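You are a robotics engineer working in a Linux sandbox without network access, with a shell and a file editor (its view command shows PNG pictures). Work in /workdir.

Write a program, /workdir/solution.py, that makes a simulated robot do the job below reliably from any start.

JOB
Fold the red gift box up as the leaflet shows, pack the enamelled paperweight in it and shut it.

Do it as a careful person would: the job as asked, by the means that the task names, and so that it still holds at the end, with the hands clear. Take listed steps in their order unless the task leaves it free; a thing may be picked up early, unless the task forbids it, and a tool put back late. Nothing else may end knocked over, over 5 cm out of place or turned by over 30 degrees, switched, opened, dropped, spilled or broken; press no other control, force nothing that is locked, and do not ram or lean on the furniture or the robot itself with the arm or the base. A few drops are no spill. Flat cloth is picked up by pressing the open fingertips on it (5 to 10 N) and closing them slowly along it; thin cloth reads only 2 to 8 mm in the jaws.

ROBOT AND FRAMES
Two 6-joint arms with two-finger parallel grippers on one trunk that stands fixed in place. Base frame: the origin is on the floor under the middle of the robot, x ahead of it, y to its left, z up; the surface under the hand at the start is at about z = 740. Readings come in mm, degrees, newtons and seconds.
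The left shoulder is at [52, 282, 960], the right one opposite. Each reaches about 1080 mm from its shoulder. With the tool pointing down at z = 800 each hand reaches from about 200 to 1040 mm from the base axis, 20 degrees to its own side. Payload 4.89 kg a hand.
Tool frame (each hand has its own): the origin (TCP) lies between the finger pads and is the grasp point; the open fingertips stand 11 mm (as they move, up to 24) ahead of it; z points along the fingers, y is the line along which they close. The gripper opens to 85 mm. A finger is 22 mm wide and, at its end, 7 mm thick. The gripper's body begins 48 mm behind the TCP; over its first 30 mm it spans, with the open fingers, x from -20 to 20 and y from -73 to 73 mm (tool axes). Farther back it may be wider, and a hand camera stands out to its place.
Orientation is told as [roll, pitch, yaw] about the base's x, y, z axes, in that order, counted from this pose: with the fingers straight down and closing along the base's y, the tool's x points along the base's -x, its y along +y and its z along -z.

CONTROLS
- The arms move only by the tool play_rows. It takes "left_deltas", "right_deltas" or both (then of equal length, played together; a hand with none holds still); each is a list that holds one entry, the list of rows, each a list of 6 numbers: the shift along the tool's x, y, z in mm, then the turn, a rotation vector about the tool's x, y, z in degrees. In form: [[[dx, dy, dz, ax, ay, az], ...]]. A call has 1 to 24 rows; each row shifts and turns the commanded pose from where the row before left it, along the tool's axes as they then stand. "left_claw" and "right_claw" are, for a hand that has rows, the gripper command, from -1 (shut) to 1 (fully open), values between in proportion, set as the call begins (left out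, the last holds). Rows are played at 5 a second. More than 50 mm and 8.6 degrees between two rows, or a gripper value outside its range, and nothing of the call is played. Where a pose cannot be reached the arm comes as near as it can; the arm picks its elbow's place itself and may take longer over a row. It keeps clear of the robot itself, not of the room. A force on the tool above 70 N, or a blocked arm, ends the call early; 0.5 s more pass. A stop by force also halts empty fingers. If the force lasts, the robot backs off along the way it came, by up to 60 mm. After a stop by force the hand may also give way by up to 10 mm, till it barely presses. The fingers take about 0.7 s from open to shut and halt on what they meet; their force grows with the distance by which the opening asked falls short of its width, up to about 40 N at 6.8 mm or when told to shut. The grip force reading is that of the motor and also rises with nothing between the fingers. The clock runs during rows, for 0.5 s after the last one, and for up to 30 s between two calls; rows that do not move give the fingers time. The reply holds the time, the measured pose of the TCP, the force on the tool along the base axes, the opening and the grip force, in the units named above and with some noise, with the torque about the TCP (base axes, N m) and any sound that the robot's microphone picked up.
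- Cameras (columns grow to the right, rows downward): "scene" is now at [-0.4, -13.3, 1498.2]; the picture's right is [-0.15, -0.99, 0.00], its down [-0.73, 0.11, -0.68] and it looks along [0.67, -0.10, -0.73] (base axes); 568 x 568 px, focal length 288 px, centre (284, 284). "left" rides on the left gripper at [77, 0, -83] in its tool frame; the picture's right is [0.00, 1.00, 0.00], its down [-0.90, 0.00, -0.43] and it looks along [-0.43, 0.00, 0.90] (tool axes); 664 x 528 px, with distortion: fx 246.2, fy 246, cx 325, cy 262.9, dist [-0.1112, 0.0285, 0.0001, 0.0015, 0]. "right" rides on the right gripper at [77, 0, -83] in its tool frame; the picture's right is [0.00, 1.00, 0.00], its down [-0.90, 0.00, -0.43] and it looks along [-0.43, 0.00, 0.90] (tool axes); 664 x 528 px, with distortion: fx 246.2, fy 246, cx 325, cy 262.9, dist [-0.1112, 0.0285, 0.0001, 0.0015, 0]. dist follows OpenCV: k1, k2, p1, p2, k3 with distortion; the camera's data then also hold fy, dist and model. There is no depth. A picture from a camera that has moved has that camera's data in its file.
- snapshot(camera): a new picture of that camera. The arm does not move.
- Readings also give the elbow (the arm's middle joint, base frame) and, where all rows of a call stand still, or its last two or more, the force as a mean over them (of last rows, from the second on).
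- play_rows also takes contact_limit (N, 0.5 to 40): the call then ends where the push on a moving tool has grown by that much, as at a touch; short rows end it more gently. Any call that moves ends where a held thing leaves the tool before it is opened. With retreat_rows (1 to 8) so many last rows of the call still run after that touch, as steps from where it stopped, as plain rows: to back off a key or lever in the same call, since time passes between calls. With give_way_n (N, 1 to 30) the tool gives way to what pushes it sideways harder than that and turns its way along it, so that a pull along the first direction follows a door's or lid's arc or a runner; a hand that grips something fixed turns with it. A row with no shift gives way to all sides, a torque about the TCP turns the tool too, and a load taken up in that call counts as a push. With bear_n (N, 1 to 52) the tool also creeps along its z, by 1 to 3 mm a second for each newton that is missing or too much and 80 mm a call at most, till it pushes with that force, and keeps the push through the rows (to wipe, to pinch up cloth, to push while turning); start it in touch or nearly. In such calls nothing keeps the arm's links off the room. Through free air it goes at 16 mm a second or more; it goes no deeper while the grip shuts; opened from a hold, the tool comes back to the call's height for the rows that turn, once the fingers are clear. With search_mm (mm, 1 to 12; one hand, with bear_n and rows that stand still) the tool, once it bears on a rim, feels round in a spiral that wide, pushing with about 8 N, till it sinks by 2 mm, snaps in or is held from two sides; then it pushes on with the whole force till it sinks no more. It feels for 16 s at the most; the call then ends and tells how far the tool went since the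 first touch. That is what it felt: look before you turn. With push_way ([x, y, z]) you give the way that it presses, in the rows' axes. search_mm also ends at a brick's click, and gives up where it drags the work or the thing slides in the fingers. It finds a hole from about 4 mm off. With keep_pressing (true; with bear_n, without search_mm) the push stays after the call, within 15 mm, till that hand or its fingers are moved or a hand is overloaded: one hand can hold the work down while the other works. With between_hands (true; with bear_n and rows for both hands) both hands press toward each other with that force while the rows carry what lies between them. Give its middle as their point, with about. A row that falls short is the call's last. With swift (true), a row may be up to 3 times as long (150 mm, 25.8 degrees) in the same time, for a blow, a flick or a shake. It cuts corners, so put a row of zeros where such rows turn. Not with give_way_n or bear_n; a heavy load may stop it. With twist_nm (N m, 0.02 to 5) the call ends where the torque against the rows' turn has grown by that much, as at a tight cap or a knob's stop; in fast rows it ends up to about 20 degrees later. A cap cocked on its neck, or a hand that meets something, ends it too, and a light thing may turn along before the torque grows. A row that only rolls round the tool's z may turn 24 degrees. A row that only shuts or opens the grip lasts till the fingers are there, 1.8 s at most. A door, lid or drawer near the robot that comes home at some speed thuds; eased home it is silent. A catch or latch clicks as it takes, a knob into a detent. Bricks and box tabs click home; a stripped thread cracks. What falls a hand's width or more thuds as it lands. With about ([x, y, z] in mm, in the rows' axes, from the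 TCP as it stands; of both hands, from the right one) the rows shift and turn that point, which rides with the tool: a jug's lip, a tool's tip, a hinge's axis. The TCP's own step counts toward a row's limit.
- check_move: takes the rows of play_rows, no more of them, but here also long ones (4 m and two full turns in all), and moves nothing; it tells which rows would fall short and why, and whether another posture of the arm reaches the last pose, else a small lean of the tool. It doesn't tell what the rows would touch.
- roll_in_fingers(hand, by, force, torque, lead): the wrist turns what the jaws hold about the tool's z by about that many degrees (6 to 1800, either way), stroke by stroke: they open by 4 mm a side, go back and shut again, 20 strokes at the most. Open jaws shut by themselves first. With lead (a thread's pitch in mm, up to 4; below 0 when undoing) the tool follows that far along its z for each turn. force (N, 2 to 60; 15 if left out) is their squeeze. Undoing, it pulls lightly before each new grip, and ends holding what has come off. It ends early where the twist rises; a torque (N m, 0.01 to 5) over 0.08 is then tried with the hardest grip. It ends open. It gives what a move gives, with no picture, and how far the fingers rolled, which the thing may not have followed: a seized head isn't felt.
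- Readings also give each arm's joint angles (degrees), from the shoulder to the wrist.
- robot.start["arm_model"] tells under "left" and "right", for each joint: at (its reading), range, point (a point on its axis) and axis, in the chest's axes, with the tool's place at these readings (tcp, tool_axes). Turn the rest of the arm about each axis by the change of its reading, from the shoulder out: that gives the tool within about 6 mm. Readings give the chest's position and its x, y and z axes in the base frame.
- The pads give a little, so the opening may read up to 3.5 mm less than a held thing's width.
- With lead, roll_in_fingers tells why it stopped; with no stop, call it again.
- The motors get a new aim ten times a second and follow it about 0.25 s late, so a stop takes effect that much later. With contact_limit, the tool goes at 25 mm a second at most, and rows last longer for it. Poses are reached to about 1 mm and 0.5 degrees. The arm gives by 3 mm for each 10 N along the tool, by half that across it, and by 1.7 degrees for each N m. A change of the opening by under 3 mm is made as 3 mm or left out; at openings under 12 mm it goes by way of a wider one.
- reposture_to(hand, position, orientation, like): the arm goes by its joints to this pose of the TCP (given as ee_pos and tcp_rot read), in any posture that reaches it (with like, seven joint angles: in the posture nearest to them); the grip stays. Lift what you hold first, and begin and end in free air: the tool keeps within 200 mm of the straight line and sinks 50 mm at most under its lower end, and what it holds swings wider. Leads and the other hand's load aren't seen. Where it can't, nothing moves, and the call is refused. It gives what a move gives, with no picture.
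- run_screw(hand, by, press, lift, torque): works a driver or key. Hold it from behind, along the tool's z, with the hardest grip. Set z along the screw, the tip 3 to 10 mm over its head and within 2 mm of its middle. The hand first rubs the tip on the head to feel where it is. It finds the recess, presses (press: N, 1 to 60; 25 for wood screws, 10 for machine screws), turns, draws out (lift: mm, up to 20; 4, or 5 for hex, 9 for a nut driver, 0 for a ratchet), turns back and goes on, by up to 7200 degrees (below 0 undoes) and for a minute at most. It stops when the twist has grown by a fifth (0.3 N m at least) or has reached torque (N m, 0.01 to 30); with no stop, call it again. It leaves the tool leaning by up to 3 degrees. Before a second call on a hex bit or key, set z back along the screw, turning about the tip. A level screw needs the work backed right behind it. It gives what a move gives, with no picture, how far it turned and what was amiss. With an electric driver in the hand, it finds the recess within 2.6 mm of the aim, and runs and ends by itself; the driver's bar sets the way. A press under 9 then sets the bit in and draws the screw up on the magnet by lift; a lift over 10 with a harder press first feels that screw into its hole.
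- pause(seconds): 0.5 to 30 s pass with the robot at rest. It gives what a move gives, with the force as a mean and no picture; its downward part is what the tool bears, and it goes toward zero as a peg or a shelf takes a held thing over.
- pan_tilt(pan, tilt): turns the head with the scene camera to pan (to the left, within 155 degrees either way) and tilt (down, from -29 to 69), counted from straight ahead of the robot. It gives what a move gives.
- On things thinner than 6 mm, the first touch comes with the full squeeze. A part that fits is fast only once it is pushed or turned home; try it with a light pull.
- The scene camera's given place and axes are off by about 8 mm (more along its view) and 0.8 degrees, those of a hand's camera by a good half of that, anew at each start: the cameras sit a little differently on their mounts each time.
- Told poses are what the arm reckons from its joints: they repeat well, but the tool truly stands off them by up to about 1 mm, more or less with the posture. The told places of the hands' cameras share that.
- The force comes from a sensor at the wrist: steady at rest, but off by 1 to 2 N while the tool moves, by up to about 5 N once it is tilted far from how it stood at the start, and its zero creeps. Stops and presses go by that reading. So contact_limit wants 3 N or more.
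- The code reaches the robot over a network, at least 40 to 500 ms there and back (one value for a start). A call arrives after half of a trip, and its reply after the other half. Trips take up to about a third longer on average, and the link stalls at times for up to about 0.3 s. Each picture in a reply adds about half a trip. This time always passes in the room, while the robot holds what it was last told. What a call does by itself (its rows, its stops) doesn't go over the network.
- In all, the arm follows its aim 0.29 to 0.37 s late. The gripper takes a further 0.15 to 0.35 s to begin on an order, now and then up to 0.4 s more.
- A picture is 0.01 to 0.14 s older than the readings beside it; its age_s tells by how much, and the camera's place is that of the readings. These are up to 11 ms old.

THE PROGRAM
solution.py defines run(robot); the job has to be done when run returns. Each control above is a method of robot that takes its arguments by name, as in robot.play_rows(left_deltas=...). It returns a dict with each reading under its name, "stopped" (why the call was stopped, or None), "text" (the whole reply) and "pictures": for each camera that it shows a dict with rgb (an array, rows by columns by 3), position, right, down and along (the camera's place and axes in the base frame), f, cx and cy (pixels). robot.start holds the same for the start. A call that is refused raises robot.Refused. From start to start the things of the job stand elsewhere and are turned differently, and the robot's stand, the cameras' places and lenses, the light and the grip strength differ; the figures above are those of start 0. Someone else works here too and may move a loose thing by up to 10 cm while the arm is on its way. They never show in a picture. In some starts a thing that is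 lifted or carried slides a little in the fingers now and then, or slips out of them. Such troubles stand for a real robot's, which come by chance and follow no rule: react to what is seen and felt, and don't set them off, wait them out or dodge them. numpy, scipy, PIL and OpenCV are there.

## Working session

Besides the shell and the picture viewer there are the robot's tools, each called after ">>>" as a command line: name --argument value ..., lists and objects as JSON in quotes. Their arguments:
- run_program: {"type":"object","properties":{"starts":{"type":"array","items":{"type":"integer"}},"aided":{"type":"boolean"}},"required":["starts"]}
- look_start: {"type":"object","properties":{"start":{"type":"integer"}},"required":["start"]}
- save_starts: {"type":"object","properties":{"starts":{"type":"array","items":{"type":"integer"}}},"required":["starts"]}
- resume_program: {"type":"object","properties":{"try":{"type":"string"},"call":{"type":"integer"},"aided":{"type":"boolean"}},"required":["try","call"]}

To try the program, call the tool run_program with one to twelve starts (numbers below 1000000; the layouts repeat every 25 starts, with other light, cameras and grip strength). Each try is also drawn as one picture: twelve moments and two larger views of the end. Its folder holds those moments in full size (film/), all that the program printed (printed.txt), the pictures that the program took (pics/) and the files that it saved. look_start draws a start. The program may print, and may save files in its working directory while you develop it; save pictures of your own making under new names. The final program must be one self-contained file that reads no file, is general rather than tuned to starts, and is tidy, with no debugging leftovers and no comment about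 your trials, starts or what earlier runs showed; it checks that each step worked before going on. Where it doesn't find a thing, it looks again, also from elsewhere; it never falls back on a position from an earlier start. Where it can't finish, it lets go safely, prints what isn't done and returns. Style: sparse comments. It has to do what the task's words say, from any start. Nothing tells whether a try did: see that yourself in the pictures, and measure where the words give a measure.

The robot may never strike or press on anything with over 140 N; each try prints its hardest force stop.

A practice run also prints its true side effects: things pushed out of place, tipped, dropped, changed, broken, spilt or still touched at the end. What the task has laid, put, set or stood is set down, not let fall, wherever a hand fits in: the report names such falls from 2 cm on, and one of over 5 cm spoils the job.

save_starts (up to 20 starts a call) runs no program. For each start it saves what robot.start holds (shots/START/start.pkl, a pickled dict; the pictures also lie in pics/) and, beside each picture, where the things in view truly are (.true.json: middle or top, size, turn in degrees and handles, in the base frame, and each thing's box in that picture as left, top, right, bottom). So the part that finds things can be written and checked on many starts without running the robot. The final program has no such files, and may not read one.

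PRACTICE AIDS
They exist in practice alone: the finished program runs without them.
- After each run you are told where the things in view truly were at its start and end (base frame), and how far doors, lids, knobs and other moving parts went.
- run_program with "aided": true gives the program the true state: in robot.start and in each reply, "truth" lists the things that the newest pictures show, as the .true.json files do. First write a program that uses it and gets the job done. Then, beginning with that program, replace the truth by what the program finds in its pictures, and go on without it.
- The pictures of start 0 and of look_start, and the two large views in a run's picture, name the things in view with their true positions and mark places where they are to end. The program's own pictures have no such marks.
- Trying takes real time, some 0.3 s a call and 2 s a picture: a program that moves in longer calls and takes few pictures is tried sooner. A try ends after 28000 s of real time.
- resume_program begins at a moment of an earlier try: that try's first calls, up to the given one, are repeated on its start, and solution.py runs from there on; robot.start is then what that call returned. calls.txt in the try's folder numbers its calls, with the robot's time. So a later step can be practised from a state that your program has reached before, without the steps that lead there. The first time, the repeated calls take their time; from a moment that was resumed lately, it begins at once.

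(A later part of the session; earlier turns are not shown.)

```bash
cd /workdir; ls; ls runs | tail -20; wc -l src/*; cat src/a_geom.py src/b_vision.py
```

```text
build.sh
dev.py
exp.py
exp_close.py
exp_pinch.py
last.sh
lib0.py
mont.py
pics
res.sh
runs
shots
show.py
solution.py
src
start0
tmp
util.py
032_start11
033_start11
034_start11
035_start4
036_start11
037_start4
038_start4
039_start4
040_start4
041_start12
041_start16
041_start7
041_start9
042_start12
043_start0
043_start12
043_start17
043_start21
043_start8
043_start9
  138 src/a_geom.py
  178 src/b_vision.py
  117 src/c_scene.py
  137 src/d_arms.py
  127 src/e_plan.py
  593 src/f_job.py
 1290 total
"""Fold the red gift box, pack the paperweight in it and shut the lid."""
import re
from collections import namedtuple

import cv2
import numpy as np
from scipy.optimize import least_squares
from scipy.spatial.transform import Rotation

LEFT, RIGHT = 'left', 'right'
OTHER = {LEFT: RIGHT, RIGHT: LEFT}
SIGN = {LEFT: 1, RIGHT: -1}
TIP = 24.0      # shut fingertips ahead of the TCP
CARD = 2.7      # thickness of the card
HOVER = 130.0   # fingertip height for looking and travelling
TABLE = 740.0
WEIGHT_HEIGHT = 22.0
BEAM = 180.0    # the robot's own frame reaches this far ahead


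class Trouble(Exception):
    """A step did not go as it should."""


def cs(degrees):
    return np.cos(np.radians(degrees)), np.sin(np.radians(degrees))


def wrap(degrees, low=-180.0):
    return (degrees - low) % 360.0 + low


def turn(vector):
    """Rotation matrix of a rotation vector in degrees."""
    return Rotation.from_rotvec(np.asarray(vector, float), degrees=True).as_matrix()


def grid_of(xs, ys):
    return np.stack(np.meshgrid(xs, ys), -1).reshape(-1, 2)


class Place:
    """A frame lying on the table."""

    def __init__(self, x, y, yaw, z):
        self.origin = np.array([x, y, z], float)
        self.yaw = yaw
        self.axes = turn([0, 0, yaw])

    def world(self, points):
        return np.asarray(points, float) @ self.axes.T + self.origin

    def local(self, points):
        return (np.asarray(points, float) - self.origin) @ self.axes

    def child(self, x, y, yaw):
        return Place(*self.world([x, y, 0])[:2], self.yaw + yaw, self.origin[2])

    def pose(self, x, y, z, azimuth, lean_x=0, lean_y=0):
        """Fingertip position, bearing of the hand's camera and lean of the tool, in the base frame."""
        return np.r_[self.world([x, y, z]), azimuth + self.yaw, self.axes[:2, :2] @ [lean_x, lean_y]]

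    def gap(self, other):
        """Roughly how far a point at the rim moves from this place to the other."""
        return np.linalg.norm(self.origin - other.origin) + 2 * abs(wrap(self.yaw - other.yaw))


def mirrored(half):
    return half + [(-x, y) for x, y in reversed(half)]


def blank_panels():
    """Parent, hinge (x, y, outward bearing) and outline of each panel; +y points to the lid."""
    panels = {
        'base': (None, None, mirrored([(91.5, -56.5), (91.5, 56.5)])),
        'front wall': ('base', (0, -56.5, -90), mirrored([(93, -101), (93, -55.2)])),
        'wall top': ('front wall', (0, -99.6, -90), mirrored([(88.5, -107.7), (88.5, -98.2)])),
        'inner wall': ('wall top', (0, -106.4, -90), mirrored(
            [(33, -147.5), (35, -151), (66, -151), (68, -147.5), (86, -147.5), (88.3, -106.4)])),
        'back wall': ('base', (0, 56.5, 90), mirrored([(91.7, 55.2), (91.7, 101)])),
        'lid': ('back wall', (0, 99.6, 90), mirrored([(87.5, 98.2), (87.5, 203)])),
        'flap': ('lid', (0, 203, 90), mirrored([(82, 203), (70.5, 238.5)])),
    }
    for s, end in ((1, '+'), (-1, '-')):
        def outline(*points):
            return [(s * x, y) for x, y in points][::s]
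        out = 90 - 90 * s
        panels['side' + end] = ('base', (s * 91.5, 0, out), outline(
            (91.5, -53.8), (134.7, -53.8), (134.7, 53.8), (91.5, 53.8)))
        panels['front ear' + end] = ('side' + end, (s * 114, -53.3, -90), outline(
            (94.7, -109.5), (123, -109.5), (133, -91), (133, -53.3), (94.7, -53.3)))
        panels['back ear' + end] = ('side' + end, (s * 114, 53.3, 90), outline(
            (94.7, 53.3), (133, 53.3), (133, 84), (124, 103), (94.7, 103)))
        panels['wing' + end] = ('lid', (s * 87, 164, out), outline(
            (87, 106), (99, 112), (109, 121), (117, 132), (122.5, 145), (122.5, 183), (87, 196.5)))
    return panels


PANELS = blank_panels()
ENDS = {'+': 1, '-': -1}
CUT_EDGES = {'flap': ((-66, 238.5), (66, 238.5))}
for end, s in ENDS.items():
    CUT_EDGES.update({'side' + end: ((s * 134.7, -48), (s * 134.7, 48)),
                      'front ear' + end: ((s * 133, -68), (s * 133, -90)),
                      'back ear' + end: ((s * 133, 66), (s * 133, 84)),
                      'wing' + end: ((s * 122.5, 148), (s * 122.5, 181))})


def along_outline(outline, spacing):
    """Points on an outline and their outward normals."""
    points, normals = [], []
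    corners = np.array(outline, float)
    for a, b in zip(corners, np.roll(corners, -1, 0)):
        length = np.linalg.norm(b - a)
        count = int(np.ceil(length / spacing))
        points += [a + (b - a) * (k + 0.5) / count for k in range(count)]
        normals += [np.array([b[1] - a[1], a[0] - b[0]]) / length] * count
    return np.array(points), np.array(normals)


def fold_frames(angles):
    """For each panel, the turn and shift that take its flat drawing to the box frame."""
    frames = {'base': (np.eye(3), np.array([0, 0, CARD / 2]))}
    for name, (parent, hinge, _) in PANELS.items():
        if parent:
            c, s = cs(hinge[2])
            bend = turn(np.array([s, -c, 0]) * angles.get(name, 0.0))
            point = np.array([hinge[0], hinge[1], 0.0])
            axes, shift = frames[parent]
            frames[name] = (axes @ bend, shift + axes @ (point - bend @ point))
    return frames


def on_panel(frame, flat):
    return np.asarray(flat, float) @ frame[0][:, :2].T + frame[1]


RIMS = {name: along_outline(panel[2], 6.0) for name, panel in PANELS.items()}


# ---------------------------------------------------------------- seeing

RED = 0.27      # redness that parts the card from the table
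MOUNT_ERROR = {'scene': (10.0, 1.0), LEFT: (5.0, 0.6), RIGHT: (5.0, 0.6)}


def sample(image, pixels, outside=np.nan):
    flat = np.float32(pixels).reshape(-1, 2)
    pad = -len(flat) % 512
    grid = np.r_[flat, np.zeros((pad, 2), np.float32)].reshape(-1, 512, 2)
    values = cv2.remap(image, grid, None, cv2.INTER_LINEAR, borderValue=(outside,) * 4)
    return values.reshape(-1, *image.shape[2:])[:len(flat)].reshape(pixels.shape[:-1] + image.shape[2:])


class View:
    """A picture with its camera; mount corrects the told place and axes."""

    def __init__(self, name, picture, mount):
        self.name, self.mount = name, mount
        self.rgb = cv2.GaussianBlur(np.float32(picture['rgb']), (0, 0), 0.6)
        self.position = np.array(picture['position'], float)
        self.axes = np.array([picture[k] for k in ('right', 'down', 'along')], float)
        self.focal = np.array([picture['f'], picture.get('fy', picture['f'])])
        self.centre = np.array([picture['cx'], picture['cy']])
        self.dist = picture.get('dist', np.zeros(5))
        red, green, blue = np.moveaxis(self.rgb, -1, 0)
        self.redness = (red - green) / (red + green + 20)
        shaded_wood = (green > 25) & (green - blue > 0.1 * (green + blue + 20))
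        self.clear = np.float32((self.redness < RED) & ((green > 55) | shaded_wood))
        # 1 on card, -1 on what is plainly not card, 0 on dark things such as the grippers
        self.evidence = np.float32(self.redness > RED) - self.clear

    def project(self, points):
        d = ((points - self.position) @ self.axes.T - self.mount[:3]) @ turn(self.mount[3:])
        depth = np.maximum(d[..., 2], 10.0)
        x, y = np.clip(d[..., 0] / depth, -3, 3), np.clip(d[..., 1] / depth, -3, 3)
        k1, k2, p1, p2, k3 = self.dist
        r = x * x + y * y
        gain = 1 + r * (k1 + r * (k2 + r * k3))
        return np.stack([x * gain + 2 * p1 * x * y + p2 * (r + 2 * x * x),
                         y * gain + 2 * p2 * x * y + p1 * (r + 2 * y * y)], -1) * self.focal + self.centre

    def from_above(self, place, xs, ys, height=0.0):
        """The picture as it lies in a level plane; rows follow xs and columns ys."""
        grid = np.stack(np.meshgrid(xs, ys, [height], indexing='ij'), -1)[:, :, 0]
        return sample(self.rgb, self.project(place.world(grid)), 0)


def silhouette(view, box, angles, loose=()):
    """Box-frame points on the rim of the card as the view sees it, with outward picture normals."""
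    frames = fold_frames(angles)
    eye = box.local(view.position)
    cover = np.zeros(view.redness.shape, np.uint8)
    points, normals = [], []
    for name, (rim, out) in RIMS.items():
        axes, shift = frames[name]
        ray = eye - on_panel(frames[name], rim.mean(0))
        facing, scale = ray @ axes[:, 2] / np.linalg.norm(ray), view.focal[0] / np.linalg.norm(ray)
        spots = on_panel(frames[name], rim) + axes[:, 2] * np.sign(facing) * CARD / 2
        pixels = view.project(box.world(spots))
        cv2.fillPoly(cover, [np.int32(np.round(pixels))], 1)
        if name in CUT_EDGES and abs(facing) < 0.12:
            cv2.polylines(cover, [np.int32(np.round(pixels))], True, 1, int(3 * CARD * scale) + 1)
        if name in loose:
            continue
        way = view.project(box.world(spots + out[:, ::-1] * [-1, 1] @ axes[:, :2].T)) - pixels
        size = np.linalg.norm(way, axis=1, keepdims=True) + 1e-9
        across = way[:, ::-1] * [1, -1] / size
        beyond = view.project(box.world(spots + out @ axes[:, :2].T)) - pixels
        plain = size[:, 0] > 0.3 * scale
        points.append(spots[plain])
        normals.append((across * np.sign((across * beyond).sum(1, keepdims=True)))[plain])
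    points, normals = np.vstack(points), np.vstack(normals)
    pixels = view.project(box.world(points))
    probes = pixels[:, None] + normals[:, None] * np.array([[2.0], [4.5]])
    keep = sample(np.float32(cover), probes).max(1) < 0.5
    return points[keep], normals[keep]


def find_edges(view, pixels, normals, span):
    """Offset of the nearest step from card to background along each normal; nan where there is none."""
    steps = np.arange(-span - 3, span + 4.1, 0.5)
    probes = pixels[:, None] + normals[:, None] * steps[:, None]
    level = sample(view.redness, probes) - RED
    clear = sample(view.clear, probes, 0)
    inner, outer = level[:, 4:-9], level[:, 5:-8]
    step = (inner > 0) & (outer <= 0) & (level[:, :-13] > 0) & (clear[:, 13:] > 0.5)
    offsets = steps[4:-9] + 0.5 * inner / np.where(step, inner - outer, 1)
    nearest = np.where(step, np.abs(offsets), np.inf).argmin(1)
    rows = np.arange(len(pixels))
    return np.where(step[rows, nearest], offsets[rows, nearest], np.nan)


def agreement(view, box, angles, loose=()):
    """How many rim points lie on an edge of the picture, and their share of those in plain view."""
    points, normals = silhouette(view, box, angles, loose)
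    pixels = view.project(box.world(points))
    hits = np.abs(find_edges(view, pixels, normals, 2.5)) < 2.5
    misses = (sample(view.clear, pixels - 3 * normals, 0) > 0.5) | (sample(view.redness, pixels + 4 * normals) > RED)
    return hits.sum(), hits.sum() / max((hits | misses).sum(), 1)


def overlap(view, box, angles):
    """How many pixels of card the model covers, less those of background."""
    frames, cover = fold_frames(angles), np.zeros(view.redness.shape, np.uint8)
    for name, (rim, _) in RIMS.items():
        cv2.fillPoly(cover, [np.int32(np.round(view.project(box.world(on_panel(frames[name], rim)))))], 1)
    return view.evidence[cover > 0].sum()


def fit_box(views, box, angles, loose=(), calibrate=False, spans=(12, 6, 3, 2)):
    """Align the model with the views; with calibrate, their cameras' mounts are fitted too."""
    mounts = {view.name: view.mount for view in views} if calibrate else {}
    start = np.r_[box.origin[:2], box.yaw, np.zeros(6 * len(mounts))]
    spread = np.concatenate([[30.0, 30.0, 10.0]] + [np.repeat(MOUNT_ERROR[name], 3) for name in mounts])
    values = np.concatenate([start[:3], *mounts.values()])

    def placed(v):
        for k, mount in enumerate(mounts.values()):
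            mount[:] = v[3 + 6 * k:9 + 6 * k]
        return Place(*v[:3], box.origin[2])

    for span in spans:
        now, matches = placed(values), []
        for view in views:
            points, normals = silhouette(view, now, angles, loose)
            pixels = view.project(now.world(points))
            offsets = find_edges(view, pixels, normals, span)
            ok = np.isfinite(offsets)
            scale = 1 / np.hypot(1, points[ok, 2] / 45) / (span / 4)
            matches.append((view, points[ok], normals[ok], (pixels * normals).sum(1)[ok] + offsets[ok], scale))

        def errors(v):
            trial = placed(v)
            gaps = np.concatenate([((view.project(trial.world(p)) * n).sum(1) - aim) * scale
                                   for view, p, n, aim, scale in matches])
            return np.r_[gaps / (1 + gaps ** 2 / 2) ** 0.3, (v - start) / spread]

        values = least_squares(errors, values, x_scale=spread, max_nfev=12).x
    return placed(values)


def search_box(view, near, angles, loose, shift, twist):
    """Best-fitting place of the box within a shift and a twist of near."""
    frames = fold_frames(angles)
    spots = np.vstack([on_panel(frames[name], 0.85 * rim[::3] + 0.15 * rim.mean(0))
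                       for name, (rim, _) in RIMS.items() if name not in loose])
    evidence = cv2.GaussianBlur(view.evidence, (0, 0), 1.5)
    reach = np.arange(-shift, shift + 1, 8.0)
    shifts = np.stack(np.meshgrid(reach, reach, [0.0]), -1).reshape(-1, 1, 3)
    found = []
    for yaw in near.yaw + np.arange(-twist, twist + 1, 5.0):
        points = Place(*near.origin[:2], yaw, near.origin[2]).world(spots)
        scores = sample(evidence, view.project(points + shifts), 0).mean(1)
        x, y, z = near.origin + shifts[scores.argmax(), 0]
        found.append((scores.max(), Place(x, y, wrap(yaw), z)))
    found.sort(key=lambda item: -item[0])
    rivals = [place for _, place in found if abs(wrap(place.yaw - found[0][1].yaw)) > 30]
    fits = [fit_box([view], place, angles, loose) for place in [found[0][1]] + rivals[:1]]
    return max(fits, key=lambda place: np.prod(agreement(view, place, angles, loose)))


def find_blank(view, height):
    """The flat blank anywhere on the table, or None."""
    xs, ys = np.arange(150, 1200, 4.0), np.arange(-650, 650, 4.0)
    top = view.from_above(Place(0, 0, 0, height), xs, ys, CARD)
    red = np.uint8((top[..., 0] - top[..., 1]) / (top[..., 0] + top[..., 1] + 20) > RED)
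    red = cv2.morphologyEx(red, cv2.MORPH_OPEN, np.ones((5, 5), np.uint8))
    count, _, stats, middles = cv2.connectedComponentsWithStats(red)
    for blob in 1 + np.argsort(-stats[1:, cv2.CC_STAT_AREA])[:2]:
        near = Place(xs[0] + 4 * middles[blob, 1], ys[0] + 4 * middles[blob, 0], 0, height)
        box = search_box(view, near, {}, (), 88, 180)
        hits, share = agreement(view, box, {})
        if hits > 90 and share > 0.7:
            return box
    return None
```

```bash
cd /workdir; cat src/c_scene.py src/d_arms.py
```

```text
class Table:
    """Where the table top is and what stands on it, from a scene picture."""

    STEP = 4.0
    XS, YS = np.arange(100, 1250, STEP), np.arange(-700, 700, STEP)

    def __init__(self, view, box):
        top = view.from_above(Place(0, 0, 0, box.origin[2]), self.XS, self.YS) + 8
        grid = np.stack(np.meshgrid(self.XS, self.YS, indexing='ij'), -1)
        middle = box.world([0, 44, 0])[:2]
        red = np.uint8((top[..., 0] - top[..., 1]) / (top[..., 0] + top[..., 1] + 4) > RED)
        _, blobs = cv2.connectedComponents(cv2.morphologyEx(red, cv2.MORPH_CLOSE, np.ones((3, 3), np.uint8)))
        own = blobs[(np.linalg.norm(grid - middle, axis=-1) < 60) & (red > 0)]
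        card = cv2.dilate(np.uint8(np.isin(blobs, own)), np.ones((5, 5), np.uint8)) > 0
        brightness = np.log(top[..., 1])
        self.inward, self.edge = self.front_edge(np.where(card, np.nan, brightness), middle)

        tint = cv2.GaussianBlur(np.log(top[..., 2]) - brightness, (0, 0), 1.0)
        depth, along = self.support(grid), (grid - middle) @ (self.inward[::-1] * [-1, 1])
        strip = ~card & (depth > 15) & (depth < 300) & (np.abs(along) < 450)
        terms = np.clip(along / 450, -1, 1)[..., None] ** np.arange(3)
        wood = strip
        for _ in range(4):
            excess = tint - terms @ np.linalg.lstsq(terms[wood], tint[wood], rcond=None)[0]
            wood = strip & (np.abs(excess) < 0.06)
        things = np.uint8((excess > 0.11) & ~card & (depth > 20))
        things = cv2.morphologyEx(things, cv2.MORPH_OPEN, np.ones((3, 3), np.uint8))
        things = cv2.morphologyEx(things, cv2.MORPH_CLOSE, np.ones((9, 9), np.uint8))
        things[self.XS < BEAM] = 1
        self.room = self.STEP * (cv2.distanceTransform(1 - things, cv2.DIST_L2, 5)
                                 - cv2.distanceTransform(things, cv2.DIST_L2, 5))

    def pixels(self, points):
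        return (points[..., 1::-1] - [self.YS[0], self.XS[0]]) / self.STEP

    def front_edge(self, brightness, middle):
        """The first long, straight step in brightness between the box and the robot."""
        depths, along = np.arange(10, 450, 2.0), np.arange(-400, 401, 8.0)
        bearings = np.arange(-60, 60.1, 0.5)
        steps = []
        for bearing in bearings:
            c, s = cs(bearing)
            lines = middle + depths[:, None, None] * [-c, -s] + along[:, None] * [-s, c]
            values = sample(brightness, self.pixels(lines))
            steps.append(np.abs(np.nan_to_num(np.clip(values[:-4] - values[4:], -0.3, 0.3)).mean(1)))
        steps = np.array(steps)
        first = (steps.max(0)[:-10] > 0.65 * steps.max()).argmax()
        near = steps[:, first:first + 10] * 0.98 ** np.arange(10)
        k, d = np.unravel_index(near.argmax(), near.shape)
        inward = np.array(cs(bearings[k]))
        return inward, middle @ inward - depths[first + d + 2]

    def support(self, points):
        """How far points lie behind the table's front edge."""
        return points[..., :2] @ self.inward - self.edge

    def clearance(self, points):
        return sample(self.room, self.pixels(points), 0)


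def find_weight(view, table, near, shift):
    """The paperweight, told by its blue top, within a shift of near; None if it is not there."""
    light = np.log(view.rgb + 12)
    blueness = np.clip(2 * light[..., 2] - light[..., 0] - light[..., 1], -0.8, 0.6)
    # The robot's joint caps are blue too, but much paler.
    blueness[cv2.blur(np.float32((blueness > 0.3) & (view.rgb[..., 1] > 80)), (5, 5)) > 0.9] = -0.8

    def best(centre, shift, step, twists):
        reach = np.arange(-shift - 90, shift + 91, step)
        grid = np.stack(np.meshgrid(reach, reach, [WEIGHT_HEIGHT], indexing='ij'), -1)[:, :, 0]
        found = []
        for twist in twists:
            place = centre.child(0, 0, twist)
            top = np.nan_to_num(sample(blueness, view.project(place.world(grid))), nan=-0.5)

            def patch(length, width, x=0, y=0):
                mean = cv2.blur(top, (2 * round(width / step / 2) + 1, 2 * round(length / step / 2) + 1))
                return np.roll(mean, (round(x / step), round(y / step)), (0, 1))
            around = [patch(120, 8, y=d) for d in (-24, 24)] + [patch(8, 30, x=d) for d in (-68, 68)]
            scores = patch(120, 30) - (np.max(around, 0) + np.mean(around, 0)) / 2
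            scores[(np.abs(grid[..., :2]).max(-1) > shift) | (table.support(place.world(grid)) < 0)] = -9
            found.append((scores.max(), place.child(*grid.reshape(-1, 3)[scores.argmax(), :2], 0)))
        return max(found, key=lambda item: item[0])

    _, rough = best(near, shift, 4.0, range(0, 180, 6))
    score, place = best(rough, 8, 1.0, range(-6, 7))
    return place if score > 0.22 else None


def read_angle(view, box, angles, hinge, edge_of, candidates):
    """The hinge angle at which a panel's cut edge shows as a pale line, and how plain that is."""
    card = np.clip((view.redness - 0.15) / 0.25, 0, 1)
    scores = []
    for angle in candidates:
        points = box.world(on_panel(fold_frames({**angles, hinge: angle})[edge_of], np.linspace(*CUT_EDGES[edge_of], 24)))
        pixels = view.project(points)
        way = pixels[-1] - pixels[0]
        width = max(2.5, 3.5 * view.focal[0] / np.linalg.norm(points[12] - view.position))
        across = way[::-1] * [1, -1] * width / np.linalg.norm(way)
        line, left, right = (sample(card, pixels + k * across) for k in (0, 1, -1))
        scores.append(np.nan_to_num((left + right) / 2 - line).mean())
    scores = np.convolve(scores, np.ones(3) / 3, 'same')
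    return candidates[scores.argmax()], scores.max()


def match_cover(view, box, angles):
    """The angles of back wall and lid at which the box's silhouette fits best."""
    def score(pair):
        return np.prod(agreement(view, box, {**angles, 'back wall': pair[0], 'lid': pair[1]}))

    def rough(pair):
        return overlap(view, box, {**angles, 'back wall': pair[0], 'lid': pair[1]})

    wall, lid = max(grid_of(np.arange(0, 91, 10), np.arange(0, 91, 10)), key=rough)
    return max(grid_of(wall + np.arange(-8, 9, 2), lid + np.arange(-12, 13, 3)), key=score)


# ---------------------------------------------------------------- moving

DOWN = np.diag([-1.0, 1.0, -1.0])
SHOULDER = np.array([60.0, 420.0, 960.0])


def tool_axes(pose):
    return turn([-pose[5], pose[4], 0]) @ turn([0, 0, pose[3] - 180]) @ DOWN


def leaning(bearing, angle):
    """Camera bearing and lean of a tool whose top and camera point the same way."""
    c, s = cs(bearing)
    return bearing, angle * c, angle * s


def at_height(pose, z):
    return np.r_[pose[:2], TABLE + z, pose[3:]]


def short_tips(opening):
    """How far open fingertips stand behind shut ones."""
    return np.interp(opening, [20, 43, 60, 72, 85], [0, 1, 3.7, 7, 13])


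def posture(hand, poses):
    """Bearing of the arm's plane and distance from its shoulder to its first wrist joint."""
    lean = np.radians(poses[..., 4:])
    size = np.linalg.norm(lean, axis=-1, keepdims=True)
    up = np.concatenate([lean * np.sinc(size / np.pi), np.cos(size)], -1)
    x, y, z = np.moveaxis(poses[..., :3] + 266 * up - SHOULDER * [1, SIGN[hand], 1], -1, 0)
    radius = np.maximum(np.hypot(x, y), 134)
    bearing = np.arctan2(y, x) + SIGN[hand] * np.arcsin(133 / radius)
    tilt = np.arctan2(up[..., 0] * np.cos(bearing) + up[..., 1] * np.sin(bearing), up[..., 2])
    ahead = np.sqrt(radius ** 2 - 133 ** 2) - 100 * np.cos(tilt)
    return np.degrees(bearing), np.hypot(ahead, z + 100 * np.sin(tilt))


def reach(hand, poses):
    """Millimetres to spare before the arm is stretched out, folded up or at the end of its roll."""
    bearing, stretch = posture(hand, poses)
    roll = np.abs(wrap(poses[..., 3] - bearing))
    return np.minimum(np.minimum(805 - stretch, stretch - 135), 3 * (roll - 12))


def unwound(hand, pose):
    return np.r_[pose[:3], wrap(pose[3], posture(hand, pose)[0]), pose[4:]]


def row_between(a, b):
    before, after = tool_axes(a), tool_axes(b)
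    shift = b[:3] - a[:3] - TIP * (after[:, 2] - before[:, 2])
    return np.r_[shift @ before, Rotation.from_matrix(before.T @ after).as_rotvec(degrees=True)].tolist()


class Arms:
    """Moves the hands through poses as Place.pose gives them."""

    def __init__(self, robot):
        self.robot, self.now = robot, robot.start
        self.aim = {hand: self.measured(hand) for hand in SIGN}
        self.clicks = 0

    def measured(self, hand):
        axes = Rotation.from_euler('xyz', self.now[hand + '_tcp_rot'], degrees=True).as_matrix() @ DOWN
        slant = np.linalg.norm(axes[:2, 2]) + 1e-9
        lean = -axes[:2, 2] / slant * np.degrees(np.arctan2(slant, -axes[2, 2]))
        camera = turn([lean[1], -lean[0], 0]) @ axes[:, 0]
        tip = self.now[hand + '_ee_pos'] + TIP * axes[:, 2]
        return unwound(hand, np.r_[tip, np.degrees(np.arctan2(camera[1], camera[0])), lean])

    def force(self, hand):
        return np.array(self.now[hand + '_force'])

    def width(self, hand):
        return self.now[hand + '_width']

    def note(self, reply):
        self.now = reply
        self.clicks += sum(line.count('click') for line in reply['text'].splitlines() if line.startswith('heard'))

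    def pause(self, seconds):
        self.note(self.robot.pause(seconds=seconds))

    def move(self, hand, *poses, step=45.0, opening=None, rest=0, carrying=False, **options):
        """Go straight from pose to pose; tells whether a contact limit ended the move."""
        path = [self.aim[hand]]
        for pose in poses:
            gap = unwound(hand, pose) - path[-1]
            count = max(np.linalg.norm(gap[:3]) / step, (abs(gap[3]) + np.linalg.norm(gap[4:])) / 8, 1)
            path += list(np.linspace(path[-1], path[-1] + gap, int(np.ceil(count)) + 1)[1:])
        path = path[1:] + path[-1:] * rest
        if opening is not None:
            options[hand + '_claw'] = opening / 42.5 - 1
        while path:
            part, path = path[:24], path[24:]
            rows = [row_between(a, b) for a, b in zip([self.aim[hand]] + part, part)]
            self.note(self.robot.play_rows(**{hand + '_deltas': [rows]}, **options))
            stopped, short = self.now['stopped'], re.search('.*out of reach.*', self.now['text'])
            self.aim[hand] = self.measured(hand) if stopped or short or 'bear_n' in options else part[-1]
            if short:
                raise Trouble(short.group())
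            if stopped and 'held thing' in stopped and not carrying:
                # Card that springs off an open finger is reported like a dropped thing.
                row = re.search(r'row (\d+)', stopped)
                path = part[int(row.group(1)) - 1 if row else -1:] + path
                path.insert(0, (self.aim[hand] + path[0]) / 2)
            elif stopped and 'as was asked' in stopped:
                return True
            elif stopped:
                raise Trouble(stopped)
        return False

    def settle(self, hand, *poses, **options):
        """A move that ends in free air, where the aim is tied to the measured pose again."""
        touched = self.move(hand, *poses, rest=1, **options)
        self.aim[hand] = self.measured(hand)
        return touched

    def grip(self, hand, opening):
        self.move(hand, rest=4, opening=opening)

    def rise(self, hand, height):
        if self.measured(hand)[2] < TABLE + height - 10:
            self.settle(hand, at_height(self.aim[hand], height), step=30)

    def descend(self, hand, pose, careful_from=60):
        """Down to a pose that should be in free air, feeling the way over the last stretch."""
        self.move(hand, at_height(pose, max(careful_from, pose[2] - TABLE)))
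        if self.settle(hand, pose, step=10, contact_limit=6):
            raise Trouble(f'the {hand} hand met something on its way down')

    def bear(self, hand, force, *poses, **options):
        down = (tool_axes(self.aim[hand]).T @ [0, 0, -1]).tolist()
        self.move(hand, *poses, rest=3, bear_n=force, push_way=down, **options)
```

```bash
cd /workdir; cat src/e_plan.py; cat dev.py build.sh last.sh res.sh
```

```text
# ---------------------------------------------------------------- planning

Station = namedtuple('Station', 'worker hold spots')
AFTER_SIDES = ['front ear+', 'front ear-', 'back ear+', 'back ear-', 'front wall',
               'wing+', 'wing-', 'flap', 'back wall', 'pack', 'shut']
MIDDLE = np.array([0.0, 44.0, 0.0])
MOST_YAW = 28


def stations(task, yaw):
    """Ways to do a task: who works, where the other hand holds, and the worker's outermost poses."""
    kind, s = task.rstrip('+-'), ENDS.get(task[-1], 0)
    if kind == 'side':
        outward, ways = 90 - 90 * s, []
        for worker, k in SIGN.items():
            askew = k * wrap(yaw + outward - 180)
            if -92 < askew < 20:
                hold, azimuth = (-25 * s, 0, 0, *leaning(k * (0.35 * askew - 58) - yaw, 26)), outward
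            elif abs(askew) > 180 - MOST_YAW:
                hold, azimuth = (-35 * s, 0, 0, *leaning(outward - 135 * k, 31)), outward + 180
            else:
                continue
            ways.append(Station(worker, hold, [(152 * s, 0, 0, azimuth), (70 * s, 0, 12, azimuth)]))
        return ways
    if abs(wrap(yaw)) > MOST_YAW:
        return []
    if kind in ('front ear', 'back ear'):
        worker, k = (RIGHT, -1) if kind == 'front ear' else (LEFT, 1)
        spots = [(142 * s, 66 * k, 7, 180), (122 * s, 98 * k, 7, 180), (65 * s, 3 * k, 7, 180)]
        return [Station(worker, (0, -125 * k, 0, *leaning(-90 * k, 28)), spots + [(118 * s, 0, 25, 180)] * (k > 0))]
    if kind == 'wing':
        hold = (-35, 160, 0, *leaning(-135, 31)) if s > 0 else (35, 145, 0, -90, 6, -30)
        return [Station(LEFT, hold, [(140 * s, 164, 0, 180), (70 * s, 164, 12, 180)])]
    return [{
        'front wall': Station(RIGHT, (0, 28, 0, *leaning(90, 28)), [(0, -165, 0, -90), (0, -33, 49, -90)]),
        'flap': Station(LEFT, (0, 140, 0, *leaning(-90, 28)), [(0, 256, 0, 90)]),
        'back wall': Station(LEFT, (0, 10, 0, *leaning(-90, 35)), [(0, 230, 17, 180, 0, 15), (0, 53, 122, 90)]),
        'pack': Station(RIGHT, None, [(0, 0, 6, 180), (0, -140, 6, 180)]),
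        'shut': Station(LEFT, (0, -58, 40, *leaning(-90, 30)), [(0, 230, 105, 180, 0, 35), (0, 30, 30, 180, 0, 35)]),
    }[kind]]


def leeway(table, station, origins, yaw):
    """Millimetres to spare in reach, room and support for a station, with the box at each origin."""
    place, shifts = Place(0, 0, yaw, TABLE), np.pad(origins, ((0, 0), (0, 4)))
    spare = []
    for hand, spot in [(station.worker, spot) for spot in station.spots] + [(OTHER[station.worker], station.hold)]:
        if spot:
            pose = place.pose(*spot)
            spare += [reach(hand, pose + shifts), reach(hand, at_height(pose, HOVER) + shifts)]
            spare.append(table.clearance(pose + shifts) - 22)
            if spot is station.hold:
                spare.append(table.support(pose + shifts) - 42)
    return np.min(spare + [table.support(origins) - 70], 0)


def best_leeway(table, task, origins, yaw):
    return np.max([leeway(table, way, origins, yaw) for way in stations(task, yaw)]
                  + [np.full(len(origins), -500.0)], 0)


def footprint(angles):
    frames = fold_frames(angles)
    points = np.vstack([on_panel(frames[name], rim) for name, (rim, _) in RIMS.items()])[:, :2]
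    hull = cv2.convexHull(np.float32(points))[:, 0]
    return np.pad(along_outline(hull, 25.0)[0], ((0, 0), (0, 1)))


def room_for(table, outline, origins, yaw):
    return table.clearance(origins[:, None] + Place(0, 0, yaw, 0).world(outline)[:, :2]).min(1)


def choose_place(table, box, angles, tasks, yaws):
    """The place that best suits the first task and, after it, the others."""
    origins, outline = grid_of(np.arange(320, 880, 8.0), np.arange(-280, 380, 10.0)), footprint(angles)
    found = []
    for yaw in yaws:
        spare = [best_leeway(table, task, origins, yaw) for task in tasks]
        spare[0] = np.minimum(spare[0], room_for(table, outline, origins, yaw) - 5)
        scores = (2 * np.minimum(spare[0], 10) + np.minimum(np.min(spare, 0), 30)
                  - 0.02 * np.linalg.norm(origins - box.origin[:2], axis=1) - 0.3 * abs(yaw))
        found.append((scores.max(), Place(*origins[scores.argmax()], yaw, TABLE)))
    return max(found, key=lambda item: item[0])[1]


def plan_carry(table, box, goal, angles, ends):
    """Hand, grip and way for taking the box by a raised side: shift, turn about its middle, shift."""
    twist = wrap(goal.yaw - box.yaw)
    vias, outline = grid_of(np.arange(300, 900, 12.0), np.arange(-300, 400, 14.0)), footprint(angles)
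    first, last = box.world(MIDDLE)[:2], goal.world(MIDDLE)[:2]
    legs = ([(first + (vias - first) * t, box.yaw) for t in np.arange(1, 7) / 6]
            + [(vias, box.yaw + t) for t in np.linspace(0, twist, int(abs(twist) / 8) + 2)[1:]]
            + [(vias + (last - vias) * t, box.yaw + twist) for t in np.arange(1, 7) / 6])
    legs = [(middles - Place(0, 0, yaw, 0).world(MIDDLE)[:2], middles, yaw) for middles, yaw in legs]
    cost = 0.3 * (np.linalg.norm(vias - first, axis=1) + np.linalg.norm(vias - last, axis=1))
    for origins, middles, yaw in legs:
        cost += np.maximum(20 - room_for(table, outline, origins, yaw), 0) ** 2
        cost += np.maximum(55 - table.support(middles), 0) ** 2
    found = []
    for hand in SIGN:
        for end in ends:
            x = ENDS[end] * (91.5 + 28 / np.tan(np.radians(angles['side' + end])))
            grip = (x, 0, 14, 90 if twist < 0 else 270)
            strain = sum(np.maximum(10 - reach(hand, Place(0, 0, yaw, TABLE).pose(*grip) + np.pad(
                origins, ((0, 0), (0, 4)))), 0) ** 2 for origins, _, yaw in legs + [(box.origin[None, :2], 0, box.yaw)])
            total = cost + 20 * strain
            way = [Place(*origins[total.argmin()], yaw, TABLE) for origins, _, yaw in legs]
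            found.append((total.min() - 0.01 * reach(hand, box.pose(*grip)), hand, grip, way))
    return min(found, key=lambda item: item[0])[1:]


def choose_grip(weight, goal):
    """Hand, grip on the paperweight and its way round at the goal; a far one is taken with the tool leaning back."""
    found = []
    for lean in (0, 12, 24, 32, 40):
        for hand in SIGN:
            for azimuth in (0, 180):
                grip = (0, 0, 4 + 11 * cs(lean)[1], azimuth, -lean * cs(azimuth)[0], 0)
                for flip in (0, 180):
                    poses = np.array([unwound(hand, at_height(place.pose(*grip), z))
                                      for place in (weight, goal.child(0, 0, flip)) for z in (4, HOVER)])
                    score = (5 * min(reach(hand, poses).min(), 5) - lean - 20 * (hand == LEFT)
                             - 0.02 * (abs(poses[0, 3] - poses[2, 3]) + abs(poses[2, 3] - 180)))
                    found.append((score, hand, grip, flip))
    return max(found, key=lambda item: item[0])[1:]


# ======== development overlay ========
import pickle, os, time, traceback
np.set_printoptions(precision=1, suppress=True, linewidth=220)
RESUME = None
STOP_AFTER = None
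VERBOSE = ()
_T = {}
_print=print; _NOTES=[]
def print(*a,**k):
    with open('log.txt','a') as f: _print(*a,**k,file=f)
    t=' '.join(map(str,a))
    if t and not t.startswith((' ','*','got')): _NOTES.append(t[:70])
_SH = {'left side':'side-','right side':'side+','left front ear':'front ear-','right front ear':'front ear+','left back ear':'back ear-','right back ear':'back ear+','left lid wing':'wing-','right lid wing':'wing+','lid flap':'flap'}
def _short(n): return ''.join(w[0] for w in n.rstrip('+-').split())+(n[-1] if n[-1] in '+-' else '') if n!='flap' else 'fl'
def _truth(r):
    t=r.get('truth')
    if t:
        t=t['things'] if isinstance(t,dict) else t
        for x in t:
            n=x['name'].replace('red gift box ',''); _T[_SH.get(n,n)]=x
        _T['fresh']={_SH.get(x['name'].replace('red gift box ',''),x['name'].replace('red gift box ','')) for x in t}
def _angs(): return ' '.join(f"{_short(n)}={_T[n]['now']:.0f}" for n in PANELS if n in _T and abs(_T[n].get('now',0))>.6)
_LAST={}
def _changes():
    out=[]
    for n in PANELS:
        if n in _T and abs(_T[n].get('now',0)-_LAST.get(n,0))>1.5: _LAST[n]=_T[n]['now']; out.append(f"{_short(n)}={_LAST[n]:.0f}")
    w=_T.get('enamelled paperweight')
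    if w and np.linalg.norm(np.subtract(w['centre'],_LAST.get('w',0)))>2: _LAST['w']=w['centre']; out.append(f"pw{np.round(w['centre'])}")
    return ' '.join(out)
def _true_box():
    b=_T.get('red gift box')
    if not b: return None
    P=[(0,0)];Q=[b['centre'][:2]]
    for n in ('side-','side+','front wall','back wall'):
        if n in _T['fresh']: P.append(PANELS[n][1][:2]);Q.append(_T[n]['pivot'][:2])
    P=np.array(P,float);Q=np.array(Q,float); a=[np.radians(b['yaw'])]
    if len(P)>2:
        H=(P-P.mean(0)).T@(Q-Q.mean(0)); a.append(np.arctan2(H[0,1]-H[1,0],H[0,0]+H[1,1]))
    yaw=np.degrees(np.angle(np.exp(1j*np.array(a)).sum()))
    return Place(*(Q-P@turn([0,0,yaw])[:2,:2].T).mean(0),yaw,TABLE)
def _err(box):
    t=_true_box()
    return '' if t is None else f"err{t.local(box.origin)[:2]}{wrap(box.yaw-t.yaw):.1f}"
class _Robot:
    def __init__(s,r): s._r=r; s.start=r.start; s.Refused=r.Refused; s.n=0; s.pics=0; s.clock=0; s.top=0
    def __getattr__(s,k):
        f=getattr(s._r,k)
        def g(**a):
            r=f(**a); _truth(r); s.n+=1; s.clock=r.get('clock',s.clock)
            if r.get('stopped') and 'as was asked' not in r['stopped']: print('   STOP',r['stopped'][:110])
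            for l in r['text'].splitlines():
                if l.startswith('heard'): print('  ',l,f'[{s.clock:.0f}]')
            return r
        return g
_look,_do,_move,_find,_see,_survey=Job.look,Job.do,Arms.move,Job.find,Job.see_angle,Job.survey
_J=[None]; _LK=[]
def _save(job,view,tag):
    d=dict(job.__dict__); keep={k:d[k] for k in('mounts','box','angles','loose')}
    keep['box']=(*job.box.origin[:2],job.box.yaw); keep['camera']=view.name; keep['truth']={k:v for k,v in _T.items()}
    keep['position']=view.position; keep['tag']=tag
    pickle.dump(keep,open(f'look_{job.robot.n:03d}.pkl','wb'))
def look(self,hand,**k):
    b=self.box; v0=self.view; got=[]
    self.view=lambda c:(got.append(v0(c)),got[-1])[1]
    try: return _look(self,hand,**k)
    finally:
        del self.view
        h,s=agreement(got[0],self.box,self.angles,self.loose)
        _LK.append(f"{hand[0]}{self.robot.n}:{h}/{s:.2f} d{self.box.gap(b):.0f} {_err(self.box)}"); _save(self,got[0],self.agenda()[0])
def do(self,task):
    _J[0]=self; _LK.clear(); t0=self.robot.clock
    st={k:v for k,v in self.__dict__.items() if k not in('robot','arms','box','table')}
    st['box']=self.box and (*self.box.origin[:2],self.box.yaw); st['table']=self.table and self.table.__dict__; st['aim']=self.arms.aim
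    pickle.dump(st,open(f"state_{task.replace(' ','_')}_{t0:.0f}.pkl",'wb'))
    try: _do(self,task)
    finally:
        est=' '.join(f'{_short(n)}={a:.0f}' for n,a in self.angles.items() if n in (task,'side'+task[-1]) or (task=='shut' and n=='lid'))
        print(f"* {task} [{t0:.1f}-{self.robot.clock:.0f}] box{self.box.origin[:2].round() if self.box else ''}{self.box.yaw if self.box else 0:.0f} est {est} | true {_angs()}")
        if _LK: print('    ',' ; '.join(_LK))
    if task==STOP_AFTER: raise SystemExit
def move(self,hand,*p,**k):
    try: return _move(self,hand,*p,**k)
    finally:
        j=_J[0]
        if j and j.box and j.agenda():
            print(f"      @{self.robot.n} {hand[0]} {j.box.local(self.measured(hand)[:3])} F{self.force(hand)@j.box.axes} w{self.width(hand):.0f}",_changes())
def find(self):
    _find(self); print('   calib',{k:v.round(1).tolist() for k,v in self.mounts.items()},_err(self.box),'edge',round(self.table.edge))
def survey(self):
    _survey(self); print('   survey',self.box.origin[:2].round(),round(self.box.yaw),_err(self.box))
Job.look,Job.do,Arms.move,Job.find,Job.survey=look,do,move,find,survey
for _n in('carry','slide'):
    def _w(f,n):
        def g(self,goal,*a):
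            print(f'   {n} {self.box.origin[:2].round()}{self.box.yaw:.0f} -> {goal.origin[:2]}{goal.yaw:.0f}',end=' ')
            try: f(self,goal,*a)
            finally: print(f'got {self.box.origin[:2].round()}{self.box.yaw:.0f}')
        return g
    setattr(Job,_n,_w(getattr(Job,_n),_n))
_fw=find_weight
def find_weight(view,table,near,shift):
    p=_fw(view,table,near,shift); w=_T.get('enamelled paperweight')
    print('   weight',view.name,p and p.origin[:2].round(),(p.origin[:2]-w['centre'][:2],round(wrap(2*(p.yaw-w['yaw']))/2)) if p and w else '')
    return p
_init,_run=Job.__init__,run
def init(self,robot):
    _init(self,robot)
    if RESUME:
        st=pickle.load(open(RESUME,'rb')); self.arms.aim=st.pop('aim')
        st['box']=Place(*st['box'],TABLE); t=Table.__new__(Table); t.__dict__.update(st['table']); st['table']=t
        self.__dict__.update(st); robot.clock=robot.start['clock']
Job.__init__=init
def run(robot):
    try: _run(_Robot(robot))
    except SystemExit: pass
    except Exception: print(traceback.format_exc()); _print(traceback.format_exc()[-500:])
    _print(' | '.join(_NOTES)); _print(_angs())
#!/bin/bash
# build.sh final | build.sh dev ['extra python lines']
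cd /workdir; cat src/[a-f]_*.py > solution.py
if [ "$1" = dev ]; then cat dev.py >> solution.py; echo "$2" >> solution.py; fi
python3 -c "import ast;ast.parse(open('solution.py').read())" && python3 -m pyflakes solution.py 2>/dev/null | head
d=$(ls -d /workdir/runs/${1}* | tail -1); grep -v "^      @" $d/log.txt | cut -c1-${2:-200}
#!/bin/bash
# res.sh RUN STATEPATTERN 'extra' : builds the dev program and prints the call to resume from
cd /workdir; d=$(ls -d runs/$1*); f=$(ls $d/state_$2*.pkl | head -1); t=$(echo $f | sed 's/.*_\([0-9]*\).pkl/\1/')
./build.sh dev "RESUME='/workdir/$f'; $3"
echo $d $f; awk -v t=$t '{if ($2>t-3 && $2<t+3) print}' $d/calls.txt
```

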